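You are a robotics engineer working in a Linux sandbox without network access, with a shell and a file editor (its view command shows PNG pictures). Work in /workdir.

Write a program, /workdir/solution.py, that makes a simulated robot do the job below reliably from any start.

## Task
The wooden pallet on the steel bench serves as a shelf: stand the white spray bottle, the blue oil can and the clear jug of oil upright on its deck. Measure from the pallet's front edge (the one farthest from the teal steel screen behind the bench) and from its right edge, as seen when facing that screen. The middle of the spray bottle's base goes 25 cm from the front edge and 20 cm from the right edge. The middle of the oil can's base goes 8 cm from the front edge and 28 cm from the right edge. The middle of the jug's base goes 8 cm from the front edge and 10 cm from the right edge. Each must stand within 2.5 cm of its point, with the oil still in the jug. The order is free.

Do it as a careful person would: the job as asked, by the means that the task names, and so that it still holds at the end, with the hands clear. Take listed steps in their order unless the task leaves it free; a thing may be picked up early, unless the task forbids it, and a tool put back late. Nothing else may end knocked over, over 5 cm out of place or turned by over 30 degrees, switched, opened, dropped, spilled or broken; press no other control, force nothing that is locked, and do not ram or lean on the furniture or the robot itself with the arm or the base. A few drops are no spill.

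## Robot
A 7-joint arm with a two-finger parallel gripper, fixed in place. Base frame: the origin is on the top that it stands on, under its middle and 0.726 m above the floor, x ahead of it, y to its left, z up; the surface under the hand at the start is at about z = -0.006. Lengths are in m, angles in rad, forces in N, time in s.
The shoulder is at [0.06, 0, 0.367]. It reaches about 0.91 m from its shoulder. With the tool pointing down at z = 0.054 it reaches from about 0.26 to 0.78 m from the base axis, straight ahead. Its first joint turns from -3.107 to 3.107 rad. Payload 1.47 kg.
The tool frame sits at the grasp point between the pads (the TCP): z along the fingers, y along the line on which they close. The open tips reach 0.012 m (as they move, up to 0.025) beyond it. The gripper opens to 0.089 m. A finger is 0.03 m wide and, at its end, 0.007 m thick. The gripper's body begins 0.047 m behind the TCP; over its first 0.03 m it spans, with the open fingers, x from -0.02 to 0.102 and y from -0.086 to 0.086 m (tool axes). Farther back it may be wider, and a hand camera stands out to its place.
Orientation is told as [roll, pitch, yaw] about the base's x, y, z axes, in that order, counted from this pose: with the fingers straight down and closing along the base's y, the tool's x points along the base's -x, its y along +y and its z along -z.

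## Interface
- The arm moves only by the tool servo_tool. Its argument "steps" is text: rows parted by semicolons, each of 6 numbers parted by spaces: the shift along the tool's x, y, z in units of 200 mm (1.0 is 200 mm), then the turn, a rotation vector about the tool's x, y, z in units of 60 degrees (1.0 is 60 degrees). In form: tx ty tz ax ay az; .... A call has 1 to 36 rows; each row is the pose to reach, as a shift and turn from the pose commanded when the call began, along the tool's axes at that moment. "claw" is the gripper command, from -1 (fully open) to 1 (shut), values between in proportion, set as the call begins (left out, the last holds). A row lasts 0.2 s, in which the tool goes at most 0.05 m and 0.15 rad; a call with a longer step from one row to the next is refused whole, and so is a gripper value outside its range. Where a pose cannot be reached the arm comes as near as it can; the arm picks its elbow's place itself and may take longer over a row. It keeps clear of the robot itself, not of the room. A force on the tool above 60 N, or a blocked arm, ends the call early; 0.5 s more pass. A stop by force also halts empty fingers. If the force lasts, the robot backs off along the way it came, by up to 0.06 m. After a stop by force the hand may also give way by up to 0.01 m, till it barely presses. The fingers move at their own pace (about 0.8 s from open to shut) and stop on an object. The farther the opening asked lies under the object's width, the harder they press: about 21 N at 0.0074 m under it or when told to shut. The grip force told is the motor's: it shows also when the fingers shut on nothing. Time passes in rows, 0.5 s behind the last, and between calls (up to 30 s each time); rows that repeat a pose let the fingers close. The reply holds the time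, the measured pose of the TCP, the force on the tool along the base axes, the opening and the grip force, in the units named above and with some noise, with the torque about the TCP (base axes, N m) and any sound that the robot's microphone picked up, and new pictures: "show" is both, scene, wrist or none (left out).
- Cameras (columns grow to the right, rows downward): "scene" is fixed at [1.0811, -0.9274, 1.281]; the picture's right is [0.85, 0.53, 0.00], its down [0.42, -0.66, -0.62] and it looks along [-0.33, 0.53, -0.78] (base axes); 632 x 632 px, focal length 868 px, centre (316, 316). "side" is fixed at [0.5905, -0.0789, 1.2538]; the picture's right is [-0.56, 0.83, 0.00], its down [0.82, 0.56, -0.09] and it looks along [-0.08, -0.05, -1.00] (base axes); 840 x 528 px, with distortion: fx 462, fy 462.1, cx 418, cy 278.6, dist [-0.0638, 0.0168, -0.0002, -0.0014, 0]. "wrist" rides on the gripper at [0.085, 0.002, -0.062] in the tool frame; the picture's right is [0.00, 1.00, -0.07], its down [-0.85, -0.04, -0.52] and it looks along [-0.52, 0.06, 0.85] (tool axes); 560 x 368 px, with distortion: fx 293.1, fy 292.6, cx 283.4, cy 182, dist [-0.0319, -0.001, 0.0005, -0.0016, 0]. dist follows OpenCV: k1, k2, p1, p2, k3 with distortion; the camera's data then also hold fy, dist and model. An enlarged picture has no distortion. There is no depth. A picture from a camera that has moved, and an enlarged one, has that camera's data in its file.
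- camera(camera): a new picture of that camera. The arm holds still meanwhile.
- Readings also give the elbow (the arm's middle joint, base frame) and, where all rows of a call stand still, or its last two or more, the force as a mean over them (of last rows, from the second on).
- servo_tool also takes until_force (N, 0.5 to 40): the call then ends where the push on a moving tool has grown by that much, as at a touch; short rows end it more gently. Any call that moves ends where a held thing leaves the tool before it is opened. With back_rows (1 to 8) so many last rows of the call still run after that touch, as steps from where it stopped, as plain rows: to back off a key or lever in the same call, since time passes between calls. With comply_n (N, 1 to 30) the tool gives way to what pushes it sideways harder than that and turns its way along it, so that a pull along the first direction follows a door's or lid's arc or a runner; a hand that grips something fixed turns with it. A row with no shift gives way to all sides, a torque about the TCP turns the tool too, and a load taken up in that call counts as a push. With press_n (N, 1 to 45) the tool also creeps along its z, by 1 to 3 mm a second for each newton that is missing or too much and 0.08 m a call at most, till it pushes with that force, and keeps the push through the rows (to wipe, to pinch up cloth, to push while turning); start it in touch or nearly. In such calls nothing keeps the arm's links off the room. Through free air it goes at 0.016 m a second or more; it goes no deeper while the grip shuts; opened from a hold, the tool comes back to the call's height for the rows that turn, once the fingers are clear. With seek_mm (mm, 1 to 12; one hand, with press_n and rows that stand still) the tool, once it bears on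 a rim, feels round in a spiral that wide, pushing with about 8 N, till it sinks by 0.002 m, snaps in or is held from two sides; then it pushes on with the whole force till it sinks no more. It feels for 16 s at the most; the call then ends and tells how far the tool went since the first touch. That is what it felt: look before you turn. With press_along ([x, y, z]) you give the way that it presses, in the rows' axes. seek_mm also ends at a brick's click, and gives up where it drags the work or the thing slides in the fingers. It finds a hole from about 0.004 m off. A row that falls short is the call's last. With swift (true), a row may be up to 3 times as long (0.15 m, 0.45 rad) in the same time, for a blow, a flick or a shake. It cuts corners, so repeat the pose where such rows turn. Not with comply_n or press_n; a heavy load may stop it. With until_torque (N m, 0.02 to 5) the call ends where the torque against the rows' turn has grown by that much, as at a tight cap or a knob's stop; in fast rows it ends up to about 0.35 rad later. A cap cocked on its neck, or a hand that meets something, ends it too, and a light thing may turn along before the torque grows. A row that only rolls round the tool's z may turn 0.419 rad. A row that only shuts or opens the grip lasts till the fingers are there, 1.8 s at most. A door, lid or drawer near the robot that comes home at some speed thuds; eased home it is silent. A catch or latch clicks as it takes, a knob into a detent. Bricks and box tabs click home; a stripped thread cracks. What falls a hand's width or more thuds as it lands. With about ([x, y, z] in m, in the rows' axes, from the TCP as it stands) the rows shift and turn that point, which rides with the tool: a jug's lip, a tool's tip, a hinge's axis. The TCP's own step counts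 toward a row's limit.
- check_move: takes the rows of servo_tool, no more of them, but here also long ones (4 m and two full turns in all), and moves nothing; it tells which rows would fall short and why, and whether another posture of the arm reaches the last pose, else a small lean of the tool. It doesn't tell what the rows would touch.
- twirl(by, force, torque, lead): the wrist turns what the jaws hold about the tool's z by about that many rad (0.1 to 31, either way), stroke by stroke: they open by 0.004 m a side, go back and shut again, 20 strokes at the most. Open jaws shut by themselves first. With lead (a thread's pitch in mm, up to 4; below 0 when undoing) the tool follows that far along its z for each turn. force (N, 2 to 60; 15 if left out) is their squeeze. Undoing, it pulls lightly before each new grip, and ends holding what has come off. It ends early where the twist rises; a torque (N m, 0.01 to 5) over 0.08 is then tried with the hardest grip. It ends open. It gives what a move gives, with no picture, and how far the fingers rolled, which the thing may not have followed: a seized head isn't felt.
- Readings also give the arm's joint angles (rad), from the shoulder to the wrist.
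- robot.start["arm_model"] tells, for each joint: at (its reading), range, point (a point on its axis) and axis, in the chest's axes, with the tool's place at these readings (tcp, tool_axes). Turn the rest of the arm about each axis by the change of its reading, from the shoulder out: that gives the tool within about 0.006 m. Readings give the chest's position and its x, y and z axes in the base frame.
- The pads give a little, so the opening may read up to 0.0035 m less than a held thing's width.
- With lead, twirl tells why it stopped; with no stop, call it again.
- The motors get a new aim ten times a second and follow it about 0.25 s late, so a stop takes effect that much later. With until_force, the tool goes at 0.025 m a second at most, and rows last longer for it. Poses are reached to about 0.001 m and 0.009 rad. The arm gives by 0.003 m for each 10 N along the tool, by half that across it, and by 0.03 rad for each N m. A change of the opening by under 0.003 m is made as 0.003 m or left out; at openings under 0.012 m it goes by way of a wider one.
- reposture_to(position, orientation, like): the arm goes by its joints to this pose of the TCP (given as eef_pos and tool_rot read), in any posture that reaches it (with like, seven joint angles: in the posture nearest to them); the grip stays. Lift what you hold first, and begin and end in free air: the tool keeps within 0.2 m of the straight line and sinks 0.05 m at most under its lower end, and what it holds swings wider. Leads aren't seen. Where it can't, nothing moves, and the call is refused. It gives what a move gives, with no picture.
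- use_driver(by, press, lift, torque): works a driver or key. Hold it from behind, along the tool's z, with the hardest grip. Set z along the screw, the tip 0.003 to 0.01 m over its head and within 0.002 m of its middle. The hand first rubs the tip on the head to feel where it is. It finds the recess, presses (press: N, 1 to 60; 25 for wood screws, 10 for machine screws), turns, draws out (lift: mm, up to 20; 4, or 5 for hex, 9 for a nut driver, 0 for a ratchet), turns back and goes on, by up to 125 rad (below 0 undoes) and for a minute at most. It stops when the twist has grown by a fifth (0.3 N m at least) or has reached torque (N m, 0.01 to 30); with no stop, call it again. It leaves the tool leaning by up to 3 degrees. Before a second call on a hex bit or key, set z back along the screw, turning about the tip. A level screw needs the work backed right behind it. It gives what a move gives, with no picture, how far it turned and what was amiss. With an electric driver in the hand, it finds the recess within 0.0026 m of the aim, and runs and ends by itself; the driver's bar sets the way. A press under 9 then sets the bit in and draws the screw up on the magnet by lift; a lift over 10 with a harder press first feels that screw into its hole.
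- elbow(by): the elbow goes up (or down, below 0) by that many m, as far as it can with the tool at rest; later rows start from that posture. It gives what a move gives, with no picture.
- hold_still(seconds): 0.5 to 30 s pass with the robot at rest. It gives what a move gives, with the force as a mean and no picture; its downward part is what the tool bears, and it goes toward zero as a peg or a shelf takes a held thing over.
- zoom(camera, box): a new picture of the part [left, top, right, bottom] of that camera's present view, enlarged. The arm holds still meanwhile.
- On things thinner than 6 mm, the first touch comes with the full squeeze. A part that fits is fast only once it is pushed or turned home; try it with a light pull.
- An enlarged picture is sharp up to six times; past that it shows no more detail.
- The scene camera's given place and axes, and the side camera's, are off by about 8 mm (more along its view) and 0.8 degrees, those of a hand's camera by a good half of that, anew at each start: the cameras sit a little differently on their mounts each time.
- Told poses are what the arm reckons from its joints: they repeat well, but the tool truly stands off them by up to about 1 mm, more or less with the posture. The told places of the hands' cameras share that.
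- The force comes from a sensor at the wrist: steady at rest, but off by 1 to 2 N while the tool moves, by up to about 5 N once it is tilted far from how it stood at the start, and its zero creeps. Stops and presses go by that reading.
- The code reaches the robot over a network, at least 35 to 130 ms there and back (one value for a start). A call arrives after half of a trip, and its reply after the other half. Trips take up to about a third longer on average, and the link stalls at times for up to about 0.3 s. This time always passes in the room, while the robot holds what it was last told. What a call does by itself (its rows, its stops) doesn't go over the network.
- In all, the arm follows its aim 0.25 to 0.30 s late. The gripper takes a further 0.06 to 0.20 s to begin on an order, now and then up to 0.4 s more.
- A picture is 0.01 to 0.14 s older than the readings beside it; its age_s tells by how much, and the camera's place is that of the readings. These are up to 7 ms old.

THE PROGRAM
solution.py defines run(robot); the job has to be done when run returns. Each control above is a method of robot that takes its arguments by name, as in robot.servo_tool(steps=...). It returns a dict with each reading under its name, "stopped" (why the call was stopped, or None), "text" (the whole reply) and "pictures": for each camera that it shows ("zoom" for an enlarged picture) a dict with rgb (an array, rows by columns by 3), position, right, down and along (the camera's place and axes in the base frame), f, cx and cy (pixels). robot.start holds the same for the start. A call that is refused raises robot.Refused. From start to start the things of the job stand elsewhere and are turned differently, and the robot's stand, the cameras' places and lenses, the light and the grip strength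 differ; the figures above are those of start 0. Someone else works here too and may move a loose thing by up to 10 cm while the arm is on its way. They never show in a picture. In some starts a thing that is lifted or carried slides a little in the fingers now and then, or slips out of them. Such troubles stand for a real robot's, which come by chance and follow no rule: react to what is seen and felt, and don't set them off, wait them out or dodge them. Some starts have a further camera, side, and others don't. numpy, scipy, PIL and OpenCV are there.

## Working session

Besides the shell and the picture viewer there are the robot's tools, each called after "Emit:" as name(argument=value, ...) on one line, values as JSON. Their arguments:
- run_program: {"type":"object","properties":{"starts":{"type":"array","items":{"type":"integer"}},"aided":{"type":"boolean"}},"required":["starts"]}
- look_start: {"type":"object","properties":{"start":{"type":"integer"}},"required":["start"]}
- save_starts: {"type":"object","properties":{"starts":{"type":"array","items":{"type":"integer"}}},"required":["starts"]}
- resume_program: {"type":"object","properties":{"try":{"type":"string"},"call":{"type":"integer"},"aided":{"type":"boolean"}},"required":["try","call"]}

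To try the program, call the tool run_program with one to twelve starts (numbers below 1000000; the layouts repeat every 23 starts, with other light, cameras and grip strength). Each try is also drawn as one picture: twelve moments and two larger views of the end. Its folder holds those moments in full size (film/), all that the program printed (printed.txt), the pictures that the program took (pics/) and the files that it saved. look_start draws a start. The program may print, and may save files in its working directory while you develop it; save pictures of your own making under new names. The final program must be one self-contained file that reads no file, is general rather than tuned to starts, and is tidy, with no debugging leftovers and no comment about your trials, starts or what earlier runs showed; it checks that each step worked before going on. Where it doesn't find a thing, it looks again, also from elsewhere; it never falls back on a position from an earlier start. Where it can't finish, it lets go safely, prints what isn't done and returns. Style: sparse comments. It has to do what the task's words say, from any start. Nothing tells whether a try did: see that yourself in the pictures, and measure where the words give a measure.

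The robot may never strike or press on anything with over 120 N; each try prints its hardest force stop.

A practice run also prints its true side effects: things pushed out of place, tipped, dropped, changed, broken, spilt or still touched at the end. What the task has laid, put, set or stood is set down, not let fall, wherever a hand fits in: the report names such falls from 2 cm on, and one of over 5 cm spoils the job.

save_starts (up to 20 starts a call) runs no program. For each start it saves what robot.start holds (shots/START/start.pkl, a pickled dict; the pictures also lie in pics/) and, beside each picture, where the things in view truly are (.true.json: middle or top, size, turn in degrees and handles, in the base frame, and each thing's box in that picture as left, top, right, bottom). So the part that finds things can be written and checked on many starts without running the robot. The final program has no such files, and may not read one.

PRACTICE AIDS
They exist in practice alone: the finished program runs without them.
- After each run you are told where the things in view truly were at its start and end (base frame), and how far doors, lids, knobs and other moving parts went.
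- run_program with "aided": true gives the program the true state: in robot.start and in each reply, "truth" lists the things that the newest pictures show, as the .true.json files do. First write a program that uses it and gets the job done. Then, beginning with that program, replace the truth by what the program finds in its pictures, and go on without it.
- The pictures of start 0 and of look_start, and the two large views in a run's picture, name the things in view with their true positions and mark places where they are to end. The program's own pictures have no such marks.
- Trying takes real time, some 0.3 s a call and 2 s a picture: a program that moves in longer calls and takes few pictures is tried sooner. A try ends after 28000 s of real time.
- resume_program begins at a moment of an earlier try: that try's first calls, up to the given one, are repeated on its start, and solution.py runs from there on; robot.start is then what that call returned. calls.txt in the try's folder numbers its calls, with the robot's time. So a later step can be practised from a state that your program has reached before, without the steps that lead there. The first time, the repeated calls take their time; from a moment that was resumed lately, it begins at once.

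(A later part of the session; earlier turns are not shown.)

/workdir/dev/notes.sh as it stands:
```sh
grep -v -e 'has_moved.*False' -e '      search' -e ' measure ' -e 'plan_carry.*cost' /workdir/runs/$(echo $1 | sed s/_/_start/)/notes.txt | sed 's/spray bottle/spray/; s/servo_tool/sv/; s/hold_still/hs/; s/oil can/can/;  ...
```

```bash
cd /workdir && ls && wc -l src/*.py && sh dev/notes.sh 027_2322 | head -150
```

```text
__pycache__
build.sh
build_aided.sh
dev
lst.py
mont.py
notes.txt
pics
rel.py
runs
shots
solution.py
src
start0
v
  102 src/a_geometry.py
  216 src/b_things.py
  433 src/c_plan.py
  127 src/d_views.py
   66 src/e1_calibrate.py
   59 src/e2_pallet.py
  188 src/e3_find.py
  115 src/f_arm.py
  303 src/g_job.py
 1609 total
 16.6 survey #5 -> 
 16.6 spot_pallet #5 -> [0.47 0.221 0.125] yaw -135.0 q 0.46
 29.0 fit_pallet #8 -> [0.487 0.22 0.122] yaw -132.9 q 1.35
 29.0 search spray #8 -> at [ 0.2 0.362 -0.008] yaw -137 lean 0 s [1. 1.] q 1.06
 29.0 search spray #8 -> at [ 0.201 0.362 -0.007] yaw -137 lean 0 s [1. 1.] q 1.07
 29.0 search can #8 -> at [ 0.519 0.542 -0.008] yaw -37 lean 0 s [1. 1.] q 0.66
 29.0 search can #8 -> at [ 0.52 0.542 -0.007] yaw -38 lean 0 s [1. 1.] q 0.67
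 29.0 search jug #8 -> at [ 0.36 0.18 -0.008] yaw -140 lean 0 s [1. 1.] q 0.62
 60.1 search spray #10 -> at [ 0.199 0.362 -0.008] yaw -137 lean 0 s [1.01 1. ] q 0.89
 60.1 search spray #10 -> at [ 0.006 0.288 -0.014] yaw -100 lean 79 s [1. 1.] q 0.30
 72.9 search can #12 -> at [ 0.518 0.542 -0.008] yaw -37 lean 0 s [1. 0.97] q 0.94
 72.9 search can #12 -> at [ 0.519 0.543 -0.008] yaw -37 lean 0 s [1. 1.] q 0.82
 84.3 search jug #14 -> at [ 0.361 0.181 -0.008] yaw -139 lean 0 s [1. 1.01] q 0.56
 84.3 plan spray #14 -> cost 2.67 [0.002 0.003 0.204] [-0.161 -0.913 -0.375]
 102.6 approach spray sv [0.2323, 0.3083, 0.1965] w 0.0887 g 0.0 F [0.5, -0.5, 0.1] M [0.01, 0.04, 0.02]
 106.0 approach spray sv [0.232, 0.3083, 0.1966] w 0.0448 g 0.0 F [0.1, -0.3, 0.0] M [0.0, 0.03, 0.0]
 109.0 approach spray sv [0.1984, 0.3586, 0.1971] w 0.0448 g 0.0 F [0.3, -0.4, 0.0] M [0.01, 0.04, 0.02]
 111.5 carry spray hs [0.1986, 0.3584, 0.1969] w 0.0448 g 0.1 F [0.3, -0.5, 0.2] M [-0.01, 0.03, 0.01]
 112.7 carry spray hs [0.1986, 0.3584, 0.1969] w 0.0448 g 0.0 F [0.4, -0.4, 0.1] M [0.0, 0.04, 0.03]
 113.8 carry spray hs [0.1986, 0.3584, 0.197] w 0.0448 g 0.0 F [0.3, -0.5, 0.0] M [0.02, 0.04, 0.01]
 114.9 carry spray hs [0.1986, 0.3584, 0.1969] w 0.0448 g 0.0 F [0.3, -0.4, 0.1] M [0.0, 0.03, 0.01]
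 116.0 carry spray hs [0.1986, 0.3584, 0.1969] w 0.0448 g 0.0 F [0.4, -0.4, 0.0] M [0.0, 0.05, 0.04]
 117.7 carry spray sv [0.1988, 0.3583, 0.1972] w 0.0319 g 28.4 F [2.0, 0.6, 1.8] M [0.04, 0.0, -0.01]
 123.2 carry spray sv [0.8034, 0.195, 0.3559] w 0.0348 g 28.1 F [-0.6, 0.0, -7.7] M [-0.06, -0.18, 0.0]
 124.4 carry spray hs [0.8035, 0.1946, 0.3558] w 0.0348 g 27.3 F [-0.1, -0.3, -7.3] M [-0.12, -0.13, 0.06]
 125.5 carry spray hs [0.8035, 0.1946, 0.3557] w 0.0348 g 28.1 F [-0.1, -0.3, -7.3] M [-0.12, -0.13, 0.07]
 126.6 carry spray hs [0.8035, 0.1946, 0.3557] w 0.0348 g 27.8 F [0.0, -0.4, -7.3] M [-0.12, -0.13, 0.08]
 127.7 carry spray hs [0.8035, 0.1947, 0.3557] w 0.0348 g 28.0 F [-0.1, -0.4, -7.3] M [-0.11, -0.13, 0.07]
 128.8 carry spray hs [0.8035, 0.1946, 0.3557] w 0.0348 g 27.2 F [-0.1, -0.3, -7.2] M [-0.13, -0.12, 0.07]
 130.3 carry spray sv [0.8035, 0.1941, 0.3558] w 0.0348 g 27.7 F [0.2, -0.3, -7.8] M [-0.05, -0.01, 0.11]
 131.4 carry spray hs [0.8036, 0.1944, 0.3559] w 0.0348 g 28.0 F [0.0, -0.6, -7.3] M [-0.05, -0.01, 0.09]
 132.5 carry spray hs [0.8036, 0.1944, 0.3559] w 0.0348 g 28.2 F [0.0, -0.6, -7.5] M [-0.03, -0.02, 0.09]
 133.6 carry spray hs [0.8036, 0.1944, 0.3559] w 0.0348 g 28.0 F [0.0, -0.5, -7.5] M [-0.04, -0.02, 0.09]
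 134.7 carry spray hs [0.8036, 0.1944, 0.3559] w 0.0348 g 28.0 F [0.0, -0.5, -7.5] M [-0.04, -0.02, 0.08]
 136.2 carry spray sv [0.8034, 0.1949, 0.3566] w 0.0348 g 27.5 F [-0.2, -0.4, -7.3] M [-0.04, 0.06, 0.08]
 137.3 touch_down hs [0.8035, 0.1947, 0.3565] w 0.0348 g 28.0 F [0.0, -0.4, -7.4] M [-0.03, 0.05, 0.09]
 139.2 STOPPED stopped in row 7: the force on the tool changed by as much as was asked; the commanded pos
 139.2 touch_down sv [0.8032, 0.1946, 0.3389] w 0.0348 g 27.5 F [0.7, -0.6, -2.6] M [0.01, 0.05, 0.11]
 140.3 touch_down hs [0.8033, 0.1943, 0.3389] w 0.0348 g 27.6 F [0.5, -0.5, -2.7] M [-0.01, 0.09, 0.13]
 142.4 let_go spray sv [0.8033, 0.1944, 0.3379] w 0.0441 g 0.1 F [0.6, -1.1, -3.3] M [-0.11, -0.02, 0.11]
 143.9 let_go spray sv [0.8034, 0.1945, 0.3213] w 0.0452 g 0.7 F [1.1, -0.8, 1.8] M [-0.13, 0.02, 0.08]
 145.0 let_go spray hs [0.8034, 0.1945, 0.3212] w 0.0452 g 0.7 F [1.2, -1.0, 1.3] M [-0.1, 0.03, 0.12]
 145.9 let_go spray sv [0.8069, 0.1927, 0.3202] w 0.0452 g 0.9 F [0.7, -1.2, 1.3] M [-0.09, 0.01, 0.09]
 147.0 let_go spray hs [0.8067, 0.193, 0.3203] w 0.0452 g 0.0 F [0.8, -1.2, 1.0] M [-0.09, 0.03, 0.11]
 147.9 let_go spray sv [0.8107, 0.1915, 0.3202] w 0.0452 g 0.7 F [0.0, -1.2, 0.4] M [-0.06, -0.02, 0.05]
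 149.0 let_go spray hs [0.8106, 0.1917, 0.3203] w 0.0452 g 0.2 F [-0.1, -1.2, 0.4] M [-0.06, -0.02, 0.04]
 150.1 let_go spray hs [0.8106, 0.1917, 0.3203] w 0.0452 g 0.5 F [0.1, -1.1, 0.5] M [-0.07, 0.0, 0.06]
 151.2 let_go spray hs [0.8106, 0.1917, 0.3203] w 0.0452 g 0.2 F [0.2, -1.2, 0.6] M [-0.08, 0.0, 0.07]
 152.3 let_go spray hs [0.8106, 0.1917, 0.3203] w 0.0452 g 0.3 F [0.1, -1.2, 0.6] M [-0.08, 0.0, 0.06]
 153.5 let_go spray hs [0.8106, 0.1917, 0.3202] w 0.0452 g 0.4 F [0.1, -1.1, 0.4] M [-0.06, -0.01, 0.05]
 155.5 let_go spray sv [0.7896, 0.1357, 0.3206] w 0.0452 g 0.3 F [0.5, -0.7, 0.5] M [-0.11, 0.03, 0.12]
 156.3 let_go spray sv [0.7895, 0.1358, 0.3266] w 0.0452 g 0.8 F [0.4, -0.5, 0.5] M [-0.09, 0.0, 0.11]
 158.0 let_go spray sv [0.7887, 0.1358, 0.3278] w 0.0369 g 27.3 F [-1.3, -1.1, 3.6] M [-0.1, 0.52, 0.13]
 161.1 let_go spray sv [0.8109, 0.1924, 0.3495] w 0.0355 g 27.5 F [-0.2, -0.5, -7.4] M [0.03, -0.05, 0.08]
 162.2 let_go spray hs [0.8109, 0.1928, 0.3496] w 0.0355 g 28.1 F [0.2, -0.5, -7.6] M [0.05, -0.04, 0.12]
 163.3 let_go spray hs [0.8108, 0.1928, 0.3496] w 0.0355 g 28.0 F [0.1, -0.4, -7.6] M [0.04, -0.04, 0.1]
 164.5 let_go spray hs [0.8108, 0.1928, 0.3496] w 0.0355 g 27.7 F [0.2, -0.5, -7.6] M [0.04, -0.04, 0.12]
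 165.6 let_go spray hs [0.8108, 0.1928, 0.3496] w 0.0355 g 28.3 F [0.1, -0.5, -7.6] M [0.03, -0.04, 0.1]
 166.4 let_go spray sv [0.8112, 0.1923, 0.3496] w 0.0355 g 27.8 F [0.1, -0.5, -7.7] M [0.06, -0.04, 0.1]
 167.6 let_go spray hs [0.8113, 0.1922, 0.3497] w 0.0355 g 28.1 F [0.0, -0.4, -7.6] M [0.05, -0.04, 0.08]
 168.7 let_go spray hs [0.8113, 0.1922, 0.3497] w 0.0355 g 27.6 F [-0.1, -0.5, -7.7] M [0.07, -0.04, 0.08]
 169.8 let_go spray hs [0.8113, 0.1922, 0.3497] w 0.0355 g 27.3 F [0.1, -0.4, -7.6] M [0.06, -0.03, 0.11]
 170.9 let_go spray hs [0.8113, 0.1922, 0.3497] w 0.0355 g 27.7 F [0.1, -0.5, -7.5] M [0.04, -0.03, 0.11]
 171.8 let_go spray sv [0.8113, 0.1923, 0.3497] w 0.0355 g 27.8 F [0.0, -0.3, -7.5] M [0.03, -0.03, 0.08]
 172.9 touch_down hs [0.8113, 0.1922, 0.3497] w 0.0355 g 27.8 F [-0.1, -0.5, -7.6] M [0.06, -0.04, 0.08]
 174.9 STOPPED stopped in row 7: the force on the tool changed by as much as was asked; the commanded pos
 174.9 touch_down sv [0.811, 0.1917, 0.3392] w 0.0355 g 27.9 F [0.2, 0.1, -3.0] M [0.18, -0.09, 0.07]
 176.0 touch_down hs [0.8112, 0.1919, 0.3392] w 0.0355 g 27.3 F [0.1, -0.1, -3.5] M [0.13, 0.0, 0.1]
 177.4 let_go spray sv [0.8112, 0.1919, 0.3381] w 0.0431 g 0.1 F [0.4, -0.8, -3.2] M [-0.12, -0.14, 0.09]
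 178.9 let_go spray sv [0.8117, 0.192, 0.3279] w 0.0452 g 1.3 F [-0.1, -1.0, 8.3] M [-0.21, -0.15, 0.04]
 180.0 let_go spray hs [0.8116, 0.1918, 0.3275] w 0.0452 g 0.6 F [-0.2, -0.8, 7.6] M [-0.21, -0.13, 0.04]
 181.2 let_go spray hs [0.8115, 0.1918, 0.3272] w 0.0452 g 1.3 F [0.0, -1.0, 7.3] M [-0.17, -0.13, 0.08]
 182.3 let_go spray hs [0.8105, 0.1917, 0.319] w 0.0448 g 0.2 F [-0.1, -0.5, -1.3] M [-0.16, 0.09, 0.05]
 183.4 let_go spray hs [0.8107, 0.1919, 0.32] w 0.0448 g 0.1 F [0.0, -1.0, -0.1] M [-0.09, 0.04, 0.12]
 184.5 let_go spray hs [0.8107, 0.1919, 0.3201] w 0.0448 g 0.1 F [-0.1, -1.0, 0.1] M [-0.08, 0.03, 0.11]
 186.5 let_go spray sv [0.7893, 0.1361, 0.3202] w 0.0448 g 0.0 F [0.1, -0.6, 0.3] M [-0.06, 0.01, 0.11]
 187.4 let_go spray sv [0.7892, 0.136, 0.3266] w 0.0448 g 0.0 F [0.0, -0.4, 0.3] M [-0.08, 0.0, 0.1]
 189.1 let_go spray sv [0.7894, 0.1347, 0.3285] w 0.0232 g 28.0 F [1.2, -1.7, 2.9] M [0.0, 0.04, 0.09]
 191.0 STOPPED stopped in row 7: the held thing left the tool; the commanded pose is now the measured one
 191.0 let_go spray sv [0.8072, 0.1835, 0.3251] w 0.0 g 23.3 F [0.2, -0.1, 0.0] M [-0.06, -0.01, 0.11]
 192.1 let_go spray hs [0.8072, 0.1835, 0.3251] w 0.0 g 22.6 F [0.1, -0.6, 0.4] M [-0.08, 0.01, 0.11]
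 193.2 let_go spray hs [0.8072, 0.1835, 0.3251] w 0.0 g 23.1 F [-0.1, -0.6, 0.3] M [-0.06, -0.01, 0.08]
 194.3 let_go spray hs [0.8072, 0.1835, 0.3251] w 0.0 g 22.7 F [-0.2, -0.5, 0.5] M [-0.09, 0.0, 0.07]
 195.4 let_go spray hs [0.8072, 0.1835, 0.3251] w 0.0 g 22.9 F [-0.1, -0.5, 0.4] M [-0.07, 0.0, 0.08]
 196.3 let_go spray sv [0.8072, 0.1835, 0.325] w 0.0 g 22.6 F [0.1, -0.4, 0.6] M [-0.12, 0.01, 0.1]
 197.4 let_go spray hs [0.8073, 0.1835, 0.325] w 0.0 g 23.0 F [0.2, -0.6, 0.4] M [-0.08, 0.01, 0.13]
 198.6 let_go spray hs [0.8073, 0.1835, 0.325] w 0.0 g 22.4 F [0.0, -0.5, 0.4] M [-0.09, 0.0, 0.1]
 199.7 let_go spray hs [0.8073, 0.1835, 0.325] w 0.0 g 22.6 F [0.0, -0.4, 0.5] M [-0.1, 0.0, 0.09]
 200.8 let_go spray hs [0.8072, 0.1835, 0.325] w 0.0 g 22.6 F [0.1, -0.5, 0.4] M [-0.08, 0.0, 0.12]
 201.7 let_go spray sv [0.8073, 0.1835, 0.325] w 0.0 g 22.7 F [0.0, -0.5, 0.5] M [-0.09, 0.0, 0.09]
 202.8 touch_down hs [0.8073, 0.1835, 0.325] w 0.0 g 22.1 F [0.1, -0.5, 0.5] M [-0.1, 0.01, 0.11]
 204.2 touch_down sv [0.8074, 0.1836, 0.3064] w 0.0 g 22.5 F [0.2, -0.5, 0.4] M [-0.08, 0.0, 0.12]
 205.4 touch_down hs [0.8073, 0.1836, 0.3066] w 0.0 g 22.9 F [0.1, -0.5, 0.4] M [-0.08, 0.0, 0.11]
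 206.2 touch_down sv [0.8073, 0.1837, 0.3065] w 0.0 g 22.7 F [0.1, -0.5, 0.6] M [-0.1, 0.01, 0.12]
 207.3 touch_down hs [0.8073, 0.1836, 0.3065] w 0.0 g 22.5 F [0.1, -0.4, 0.4] M [-0.09, 0.01, 0.11]
 209.2 let_go spray sv [0.8073, 0.1836, 0.3065] w 0.0445 g 0.1 F [0.0, -0.6, 0.5] M [-0.09, 0.0, 0.11]
 210.3 let_go spray sv [0.8072, 0.1832, 0.3005] w 0.0445 g 0.0 F [0.1, -0.7, 0.6] M [-0.08, 0.02, 0.13]
 211.4 let_go spray hs [0.8072, 0.1832, 0.3005] w 0.0445 g 0.1 F [0.3, -0.6, 0.6] M [-0.09, 0.03, 0.15]
 212.5 let_go spray hs [0.8072, 0.1832, 0.3005] w 0.0445 g 0.1 F [0.1, -0.6, 0.6] M [-0.1, 0.02, 0.13]
 213.6 let_go spray hs [0.8072, 0.1832, 0.3005] w 0.0445 g 0.1 F [0.2, -0.7, 0.4] M [-0.06, 0.02, 0.14]
 214.7 let_go spray hs [0.8072, 0.1832, 0.3005] w 0.0445 g 0.0 F [0.2, -0.5, 0.6] M [-0.1, 0.03, 0.13]
 215.8 let_go spray hs [0.8072, 0.1832, 0.3005] w 0.0445 g 0.0 F [0.3, -0.7, 0.5] M [-0.07, 0.03, 0.15]
 217.7 let_go spray sv [0.7857, 0.1279, 0.3006] w 0.0445 g 0.1 F [0.3, -0.5, 0.0] M [-0.03, 0.01, 0.13]
 218.6 let_go spray sv [0.786, 0.1267, 0.3067] w 0.0445 g 0.0 F [0.1, -0.8, 0.2] M [-0.03, 0.01, 0.11]
 220.5 let_go spray sv [0.786, 0.1268, 0.3065] w 0.0 g 21.1 F [0.0, -0.7, 0.4] M [-0.06, 0.01, 0.1]
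 230.4 search spray #19 -> at [0.823 0.263 0.122] yaw -179 lean 0 s [0.99 1.01] q 0.22
 230.4 search spray #19 -> at [0.802 0.174 0.143] yaw 155 lean 59 s [1.01 1. ] q 0.83
 241.3 search spray #21 -> at [0.818 0.258 0.122] yaw 34 lean 0 s [1.02 0.98] q 0.23
 241.3 search spray #21 -> at [0.801 0.171 0.148] yaw 156 lean 61 s [1.01 1. ] q 0.78
 241.3 plan_carry spray #21 -> None
 241.3 plan_carry spray #21 -> None
 241.3 plan spray #21 -> False
 241.3 plan can #21 -> cost 4.30 [ 0.062 -0.005 0.066] [ 0. 0.766 -0.643]
 263.2 approach can sv [0.5425, 0.4704, 0.0907] w 0.0887 g 0.1 F [-0.6, -1.0, 0.1] M [0.04, -0.04, 0.07]
 266.5 approach can sv [0.5422, 0.4701, 0.0902] w 0.0163 g 0.1 F [-0.3, -0.6, 0.2] M [-0.01, -0.02, 0.06]
 269.2 approach can sv [0.5647, 0.5008, 0.0582] w 0.0163 g 0.1 F [-0.2, -0.4, 0.5] M [-0.05, 0.0, 0.07]
 271.4 carry can hs [0.5647, 0.5007, 0.0584] w 0.0163 g 0.0 F [-0.2, -0.4, 0.6] M [-0.06, 0.01, 0.07]
 273.1 carry can sv [0.5647, 0.5007, 0.0584] w 0.0036 g 26.3 F [-0.3, -0.2, 0.6] M [-0.17, 0.07, 0.07]
 276.4 carry can sv [0.7489, 0.3112, 0.219] w 0.0036 g 26.3 F [0.1, -0.4, -2.9] M [-0.27, 0.01, 0.07]
 277.5 carry can hs [0.7494, 0.3098, 0.2184] w 0.0036 g 26.0 F [0.0, -0.3, -4.1] M [-0.27, -0.06, 0.09]
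 278.6 touch_down hs [0.7494, 0.3098, 0.2184] w 0.0036 g 25.9 F [-0.2, -0.4, -4.0] M [-0.26, -0.06, 0.1]
 280.8 STOPPED stopped in row 8: the force on the tool changed by as much as was asked; the commanded pos
 280.8 touch_down sv [0.7499, 0.3101, 0.1938] w 0.0036 g 26.1 F [0.2, -0.8, -1.7] M [-0.14, -0.07, 0.08]
 281.9 touch_down hs [0.7499, 0.3101, 0.1939] w 0.0036 g 26.2 F [0.2, -0.9, -1.9] M [-0.13, -0.09, 0.1]
 283.6 let_go can sv [0.7496, 0.3103, 0.1938] w 0.016 g 0.1 F [0.1, -0.6, 0.3] M [0.03, 0.02, 0.12]
 284.6 let_go can sv [0.7497, 0.3106, 0.1858] w 0.016 g 0.0 F [-0.1, -0.4, 0.2] M [0.02, -0.02, 0.1]
 285.8 let_go can hs [0.7496, 0.3107, 0.1857] w 0.016 g 0.0 F [-0.1, -0.4, 0.1] M [0.02, -0.02, 0.09]
 287.4 let_go can sv [0.7127, 0.298, 0.2172] w 0.016 g 0.1 F [-0.1, -0.2, 0.4] M [-0.01, 0.02, 0.07]
 300.5 search can #26 -> at [0.734 0.37 0.122] yaw -71 lean 0 s [1.01 0.96] q 0.76
 300.5 search can #26 -> at [0.734 0.37 0.124] yaw -71 lean 0 s [1. 0.97] q 0.77
 300.5 plan_carry spray #26 -> None
 300.5 plan_carry spray #26 -> None
 300.5 plan spray #26 -> False
 300.5 plan jug #26 -> cost 0.52 [ 0.005 -0.057 0.114] [-0.007 0.078 -0.997]
 326.8 approach jug sv [0.3191, 0.2198, 0.1775] w 0.0883 g 0.1 F [0.1, -0.3, -0.1] M [0.07, 0.02, 0.01]
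 331.0 approach jug sv [0.3193, 0.2198, 0.178] w 0.0435 g 0.0 F [0.3, -0.3, -0.1] M [0.07, 0.04, 0.0]
 334.6 approach jug sv [0.3197, 0.2202, 0.1064] w 0.0435 g 0.1 F [0.1, -0.4, -0.2] M [0.08, 0.02, -0.01]
 337.1 carry jug hs [0.3196, 0.2201, 0.1062] w 0.0435 g 0.0 F [0.2, -0.5, -0.3] M [0.09, 0.04, -0.01]
 339.0 carry jug sv [0.3195, 0.22, 0.1061] w 0.0055 g 27.7 F [0.3, -1.1, 0.1] M [0.06, 0.08, 0.02]
 343.6 carry jug sv [0.5777, 0.284, 0.266] w 0.0055 g 27.2 F [0.3, -0.3, -4.3] M [0.27, 0.19, -0.01]
 344.7 carry jug hs [0.5775, 0.2841, 0.2657] w 0.0055 g 27.5 F [0.2, -0.5, -4.8] M [0.31, 0.18, -0.01]
 345.8 touch_down hs [0.5775, 0.2841, 0.2657] w 0.0055 g 27.4 F [0.0, -0.5, -4.7] M [0.31, 0.16, -0.01]
 348.2 STOPPED stopped in row 9: the force on the tool changed by as much as was asked; the commanded pos
 348.2 touch_down sv [0.578, 0.2847, 0.2358] w 0.0055 g 27.6 F [0.0, -0.4, -2.5] M [0.24, 0.19, -0.02]
 349.3 touch_down hs [0.578, 0.2847, 0.2358] w 0.0055 g 27.5 F [0.0, -0.4, -3.0] M [0.25, 0.14, -0.02]
 350.9 let_go jug sv [0.5776, 0.2839, 0.236] w 0.0441 g 0.0 F [0.3, -0.4, -0.2] M [0.09, 0.04, -0.01]
 353.2 let_go jug sv [0.5778, 0.2839, 0.3076] w 0.0441 g 0.2 F [0.1, -0.6, -0.5] M [0.09, 0.03, -0.02]
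 363.9 search jug #31 -> at [0.614 0.242 0.122] yaw -147 lean 0 s [1. 1.] q 0.53
 363.9 plan_carry spray #31 -> None
 363.9 plan_carry spray #31 -> None
```

```bash
cd /workdir && cat src/g_job.py
```

```text
# ---------------------------------------------------------------- the job

SURVEY_POSTURE = np.array([0, -0.35, 0, 1.8, 0, 1.1, 0])
SURVEY_BEARINGS = ((-1.4, -0.7, 0.0, 0.7, 1.4), (-2.4, -1.75, -1.05, -0.35, 0.35, 1.05, 1.75))
GOOD_ENOUGH = (0.012, 0.012, 0.012, 0.014, 0.014, 0.016, 0.018, 0.018, 0.022)  # by the number of tries made
MOST_TRIES = len(GOOD_ENOUGH) - 1
FAR = 0.78


class Job:
    def __init__(self, robot):
        self.robot = robot
        self.arm = Arm(robot)
        self.camera = Camera(robot, self.arm)
        self.things = self.bottle, self.can, self.jug = SprayBottle(), OilCan(), Jug()
        self.pallet = None
        self.viewpoints = [(20, -20), (30, -8), (8, -30), (14, -14)]
        self.failed_grasps, self.unchecked, self.last = [], [], None

    def room(self, task=None):
        return Room(self.arm.chain, self.pallet, self.things, task)

    def survey(self, bearings):
        return [self.camera.view() for bearing in sorted(bearings, reverse=bool(self.arm.tool[1, 3] > 0))
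                if self.arm.travel(self.room(), SURVEY_POSTURE + bearing * np.eye(7)[0])]

    def look_at(self, point, size, side, roll=0, nearest=0.25):
        """A view of the point from above, leaning to the side and rolled by about these degrees, if there is one."""
        chain, room = self.arm.chain, self.room()
        distances = nearest + np.array([0, 0.05, 0.1, 0.17, 0.25])
        distance, back, lean = np.array(list(product(distances, range(-40, 61, 12), (1, 0.6)))).T
        eyes = (upright(point, chain.bearing(point)) @ turn(np.outer(np.radians(side) * lean, [1, 0, 0]))
                @ turn(np.outer(np.radians(back), [0, -1, 0])) @ turn(np.radians(roll - 90) * UP)
                @ shift(np.outer(distance, UP)) @ turn([np.pi, 0, 0]))
        poses = eyes @ np.linalg.inv(self.camera.mount)
        costs = 5 * distance + np.abs(back - 8) / 60 - 2 * lean
        high = np.flatnonzero(poses[:, 2, 3] > TRAVEL_HEIGHT - 0.06)
        index, angles = chain.postures(poses[high])
        if len(index):
            index = high[index]
            costs = (costs[index] + chain.strain(angles) + crowding(room.arm_gap(angles, self.arm.opening))
                     + 40 * chain.blocking(angles, origin(eyes[index]), point))
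            for k in np.argsort(costs)[:np.isfinite(costs).sum():20][:4]:
                if self.arm.travel(room, angles[k]):
                    return [self.camera.view(size / distance[index[k]])]
        return []

    def find_pallet(self):
        """Find the pallet and true up the camera; gives the wide views taken for it."""
        camera, wide = self.camera, []
        for bearings in SURVEY_BEARINGS:
            wide += self.survey(bearings)
            self.pallet, quality = spot_pallet(wide)
            corner = origin(self.pallet @ shift([-0.1, 0.1, 0]))
            sides = (20, 0, -20) if quality > 0.25 else ()
            close = [view for side in sides for view in self.look_at(corner, 0.2, side, roll=2.5 * side)]
            if len(close) > 1:
                camera.correction = mount_correction(wide + close)
                camera.adjust(wide + close)
                self.pallet, quality = fit_pallet(close, self.pallet)
                if quality > 0.9:
                    camera.cast = colour_cast(wide + close, self.pallet)
                    return wide
            self.pallet = None
        raise Setback("the pallet wasn't found")

    def sweep(self):
        """Wide views of the bench before the pallet, and of the deck's front."""
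        points = transform(self.pallet, np.array([(x, -0.12, -0.05) for x in (0.25, 0.0, -0.25, -0.5)]))
        return [view for point in points for view in self.look_at(point, 1.0, 0, nearest=0.45)]

    def sight(self, thing, views, near, reach, sizing=False):
        self.camera.adjust(views, thing.leniency)
        sighting = views and search_any_way_up(thing, views, self.room(thing), near, reach, sizing)
        if sighting:
            thing.pose, thing.scale = sighting.pose, sighting.scale
        return bool(sighting)

    def measure_at(self, thing, point):
        """Measure the thing in two close views, which are taken anew till they are aimed at it."""
        for _ in range(3):
            size = 0.17 if thing.fallen() else 0.14
            views = [view for side in self.viewpoints[0] for view in self.look_at(point, size, side)]
            if not self.sight(thing, views, point, 0.25, sizing=True):
                self.viewpoints.append(self.viewpoints.pop(0))
                return False
            if np.linalg.norm(thing.point(thing.middle) - point) < 0.05:
                break
            point = thing.point(thing.middle)
        return True

    def measure(self, thing):
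        """Look for the thing where it was last, then round about there, then everywhere."""
        def found_in(views, near, reach):
            return self.sight(thing, views, near, reach) and self.measure_at(thing, thing.point(thing.middle))

        def found_nearby(point):
            return self.measure_at(thing, point) or found_in(
                [view for side in (-12, 12) for view in self.look_at(point, 1.0, side, 3 * side, 0.45)], point, 0.5)

        everywhere = (self.arm.chain.shoulder, 1.2)
        thing.measured = (thing.pose is not None and found_nearby(thing.point(thing.middle))
                          or found_in(self.sweep(), *everywhere)
                          or found_in(self.survey(SURVEY_BEARINGS[thing.tries % 2]), *everywhere))
        if not thing.measured:
            thing.pose = None
            thing.tries += 3
            thing.leniency += 0.8
            raise Setback(f"the {thing.name} wasn't found")

    def watch(self, task=None):
        """Make sure that the thing, or else all that is in view, still stands where it was measured."""
        view = self.camera.view()
        for thing in [task] if task else self.things:
            self.camera.adjust([view], thing.leniency)
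            if thing.pose is not None and has_moved(thing, view, self.room(thing), must_show=thing is task):
                thing.measured = False
                raise Setback(f"the {thing.name} isn't where it was")

    def approach(self, pick):
        """Bring the open jaws round the thing and plan the carry from there, or else draw back."""
        arm, thing, grasp = self.arm, pick.thing, pick.grasp
        if not arm.travel(self.room(), pick.posture):
            raise Setback("there is no clear way to it")
        self.watch()
        before = thing.pose @ shift(grasp.back_off) @ grasp.pose
        if not arm.move(line(arm.aim, before)):
            raise Setback("the hand didn't get near it")
        self.watch(thing)
        arm.set_opening(grasp.opening)
        try:
            if not arm.move(line(arm.aim, thing.pose @ grasp.pose, step=0.01), until_force=7):
                raise Setback("the hand met something")
            self.watch(thing)
            carry = plan_carry(pick.room, thing, arm.angles[None], [grasp], np.zeros(1), pick.way)
            if not carry:
                raise Setback("it can't be carried from this posture")
            return carry
        except Setback:
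            arm.move(line(arm.aim, before, step=0.012))
            raise

    def carry(self, pick, carry):
        """Grip the thing and set it down at the carry's end or, if the way is barred, where it was."""
        arm, thing, grasp = self.arm, pick.thing, pick.grasp
        untwisted = grasp.swing and arm.mean_twist()
        start, empty = arm.aim, arm.weigh(tare=True)
        arm.set_opening(0)
        width = arm.opening
        if not grasp.widths[0] < width < grasp.widths[1]:
            raise Setback(f"the jaws shut to {width:.3f} m")
        path = paced([start, *carry.across])
        arrived = arm.move(path, until_force=25) if thing.fallen() else arm.move(path)
        loaded = arm.weigh(tare=True)
        if (arm.opening < grasp.widths[0] or arm.grip < 5) and (not arrived or loaded < empty + 1.5):
            raise Setback("it left the hand")
        if not arrived:
            stop = np.argmin(np.linalg.norm(np.array(path) - arm.tool, axis=(1, 2)))
            arm.move(paced([arm.aim, *path[:max(stop, 1)][::-1]], step=0.015), until_force=12)
            self.touch_down(start, grasp)
            raise Setback("the way was barred")
        if grasp.swing and arm.opening > width + 0.001:
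            self.straighten(grasp, untwisted)
        self.touch_down(carry.down, grasp)

    def straighten(self, grasp, untwisted):
        """Roll the hand till the thing hangs straight down from it."""
        arm = self.arm
        for _ in range(2):
            roll = turn(np.clip((arm.mean_twist() - untwisted) / grasp.swing, -0.15, 0.15) * UP)
            arm.move(line(arm.aim, arm.aim @ roll, step_angle=0.04))
            grasp.pose = grasp.pose @ roll

    def touch_down(self, pose, grasp):
        """Lower the hand to the pose's height, and past it, till something bears the held thing."""
        arm = self.arm
        loaded = arm.weigh(tare=True)
        lowest = shift((pose[2, 3] - arm.aim[2, 3] - grasp.overrun) * UP) @ arm.aim
        for _ in range(4):
            height = arm.tool[2, 3]
            arm.move(line(arm.aim, lowest, step=0.005), until_force=8)
            if arm.weigh() < loaded - 1 or height - arm.tool[2, 3] < 0.003:
                break

    def open_jaws(self, thing, grasp):
        """Free the jaws of the thing; gives the pose to which they can draw off."""
        arm, slid = self.arm, 0.0
        held = arm.tool @ np.linalg.inv(grasp.pose)
        if lean_of(held) < 3 * FALLEN_LEAN:
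            thing.pose = upright([*origin(held)[:2], self.room().ground(origin(held)[None])[0]], yaw_of(held))
            slid = np.clip(held[2, 3] - thing.pose[2, 3], 0, 0.025)
        arm.set_opening(grasp.opening)
        if grasp.sink:
            arm.move(line(arm.aim, shift(-(slid + grasp.sink) * held[:3, 2]) @ arm.aim, step=0.005), until_force=15)
            arm.give_way()
        return shift(held[:3, :3] @ grasp.back_off) @ arm.aim

    def let_go(self, thing, grasp):
        """Draw the jaws off the thing. If it leans on them and comes along, straighten it and set it down anew."""
        arm = self.arm
        for tries_left in range(4, -1, -1):
            clear = self.open_jaws(thing, grasp)
            untwisted, rest = grasp.swing and arm.mean_twist(), arm.aim
            arm.move(line(rest, clear, step=0.01))
            if not (grasp.swing and tries_left):
                break
            clear, rest = shift(grasp.sink * UP) @ np.array([clear, rest])
            arm.move(line(arm.aim, clear))
            arm.set_opening(0)
            if arm.opening < grasp.widths[0] / 2:
                break
            arm.move(line(arm.aim, rest, step=0.008) + line(rest, shift(0.025 * UP) @ rest, step=0.008))
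            self.straighten(grasp, untwisted)
            self.touch_down(rest, grasp)

    def plan(self, thing):
        """A pick of the thing. Where no firm hold can be had as it stands, it is shifted first."""
        room, grasps = self.room(thing), thing.grasps()
        for grasp, failed in product(grasps, self.failed_grasps):
            grasp.cost += 0.7 * np.allclose(grasp.pose, failed.pose, atol=0.02)
        wanted = [grasp for grasp in grasps if grasp.firm or thing.fallen() or thing.tries > 5]
        return (plan_pick(room, thing, wanted) or plan_shift(room, thing, grasps, wanted)
                or plan_pick(room, thing, grasps) or thing is self.can and self.plan_fetch())

    def plan_fetch(self):
        """A pick that brings the can nearer, if it stands beyond the hand's reach."""
        chain, can, jug = self.arm.chain, self.can, self.jug
        if can.fallen() or chain.distance(origin(can.pose)) < FAR or not jug.measured:
            return None
        return plan_hook(Room(chain, self.pallet, [self.bottle, jug], jug), jug, can)

    def handle(self, pick):
        thing = pick.thing
        thing.measured, self.last = False, thing
        self.unchecked = [other for other in self.things if other is not thing]
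        try:
            carry = self.approach(pick)
            try:
                self.carry(pick, carry)
            finally:
                self.let_go(thing, pick.grasp)
        except Setback as setback:
            print(f"{thing.name}: {setback}")
            self.failed_grasps.append(pick.grasp)
            self.doubt()
        finally:
            self.arm.rise(self.room())
            self.arm.set_opening(FULL_OPENING)

    def doubt(self):
        """Have the things measured again that the arm has worked beside."""
        while self.unchecked:
            self.unchecked.pop().measured = False

    def in_place(self, thing):
        return thing.measured and thing.miss(self.pallet) < GOOD_ENOUGH[min(thing.tries, MOST_TRIES)]

    def step(self):
        """Measure what is in doubt and move one thing; tells whether there may be more to do."""
        for thing in sorted(self.things, key=lambda thing: thing is not self.last):
            if not thing.measured and (thing.pose is not None or thing.tries < MOST_TRIES):
                self.measure(thing)
        for thing in self.things:
            pick = thing.measured and not self.in_place(thing) and thing.tries < MOST_TRIES and self.plan(thing)
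            if pick:
                thing.tries, thing.measured = thing.tries + 1, False
                self.handle(pick)
                return True
        more = bool(self.unchecked)
        self.doubt()
        return more

    def work(self):
        views = self.find_pallet()
        for thing in self.things:
            self.sight(thing, views, self.arm.chain.shoulder, 1.2)
        for _ in range(30):
            try:
                if not self.step():
                    break
            except (Setback, self.robot.Refused) as setback:
                print(setback)
                self.arm.rise(self.room())

    def report(self):
        for thing in self.things:
            if self.in_place(thing):
                print(f"The {thing.name} stands {1000 * thing.miss(self.pallet):.0f} mm from its point.")
            elif thing.pose is None:
                print(f"Not done: the {thing.name} wasn't found.")
            else:
                print(f"Not done: the {thing.name} doesn't stand on its point.")


def run(robot):
    job = Job(robot)
    try:
        job.work()
    except (Setback, robot.Refused) as setback:
        print(setback)
    job.report()
```

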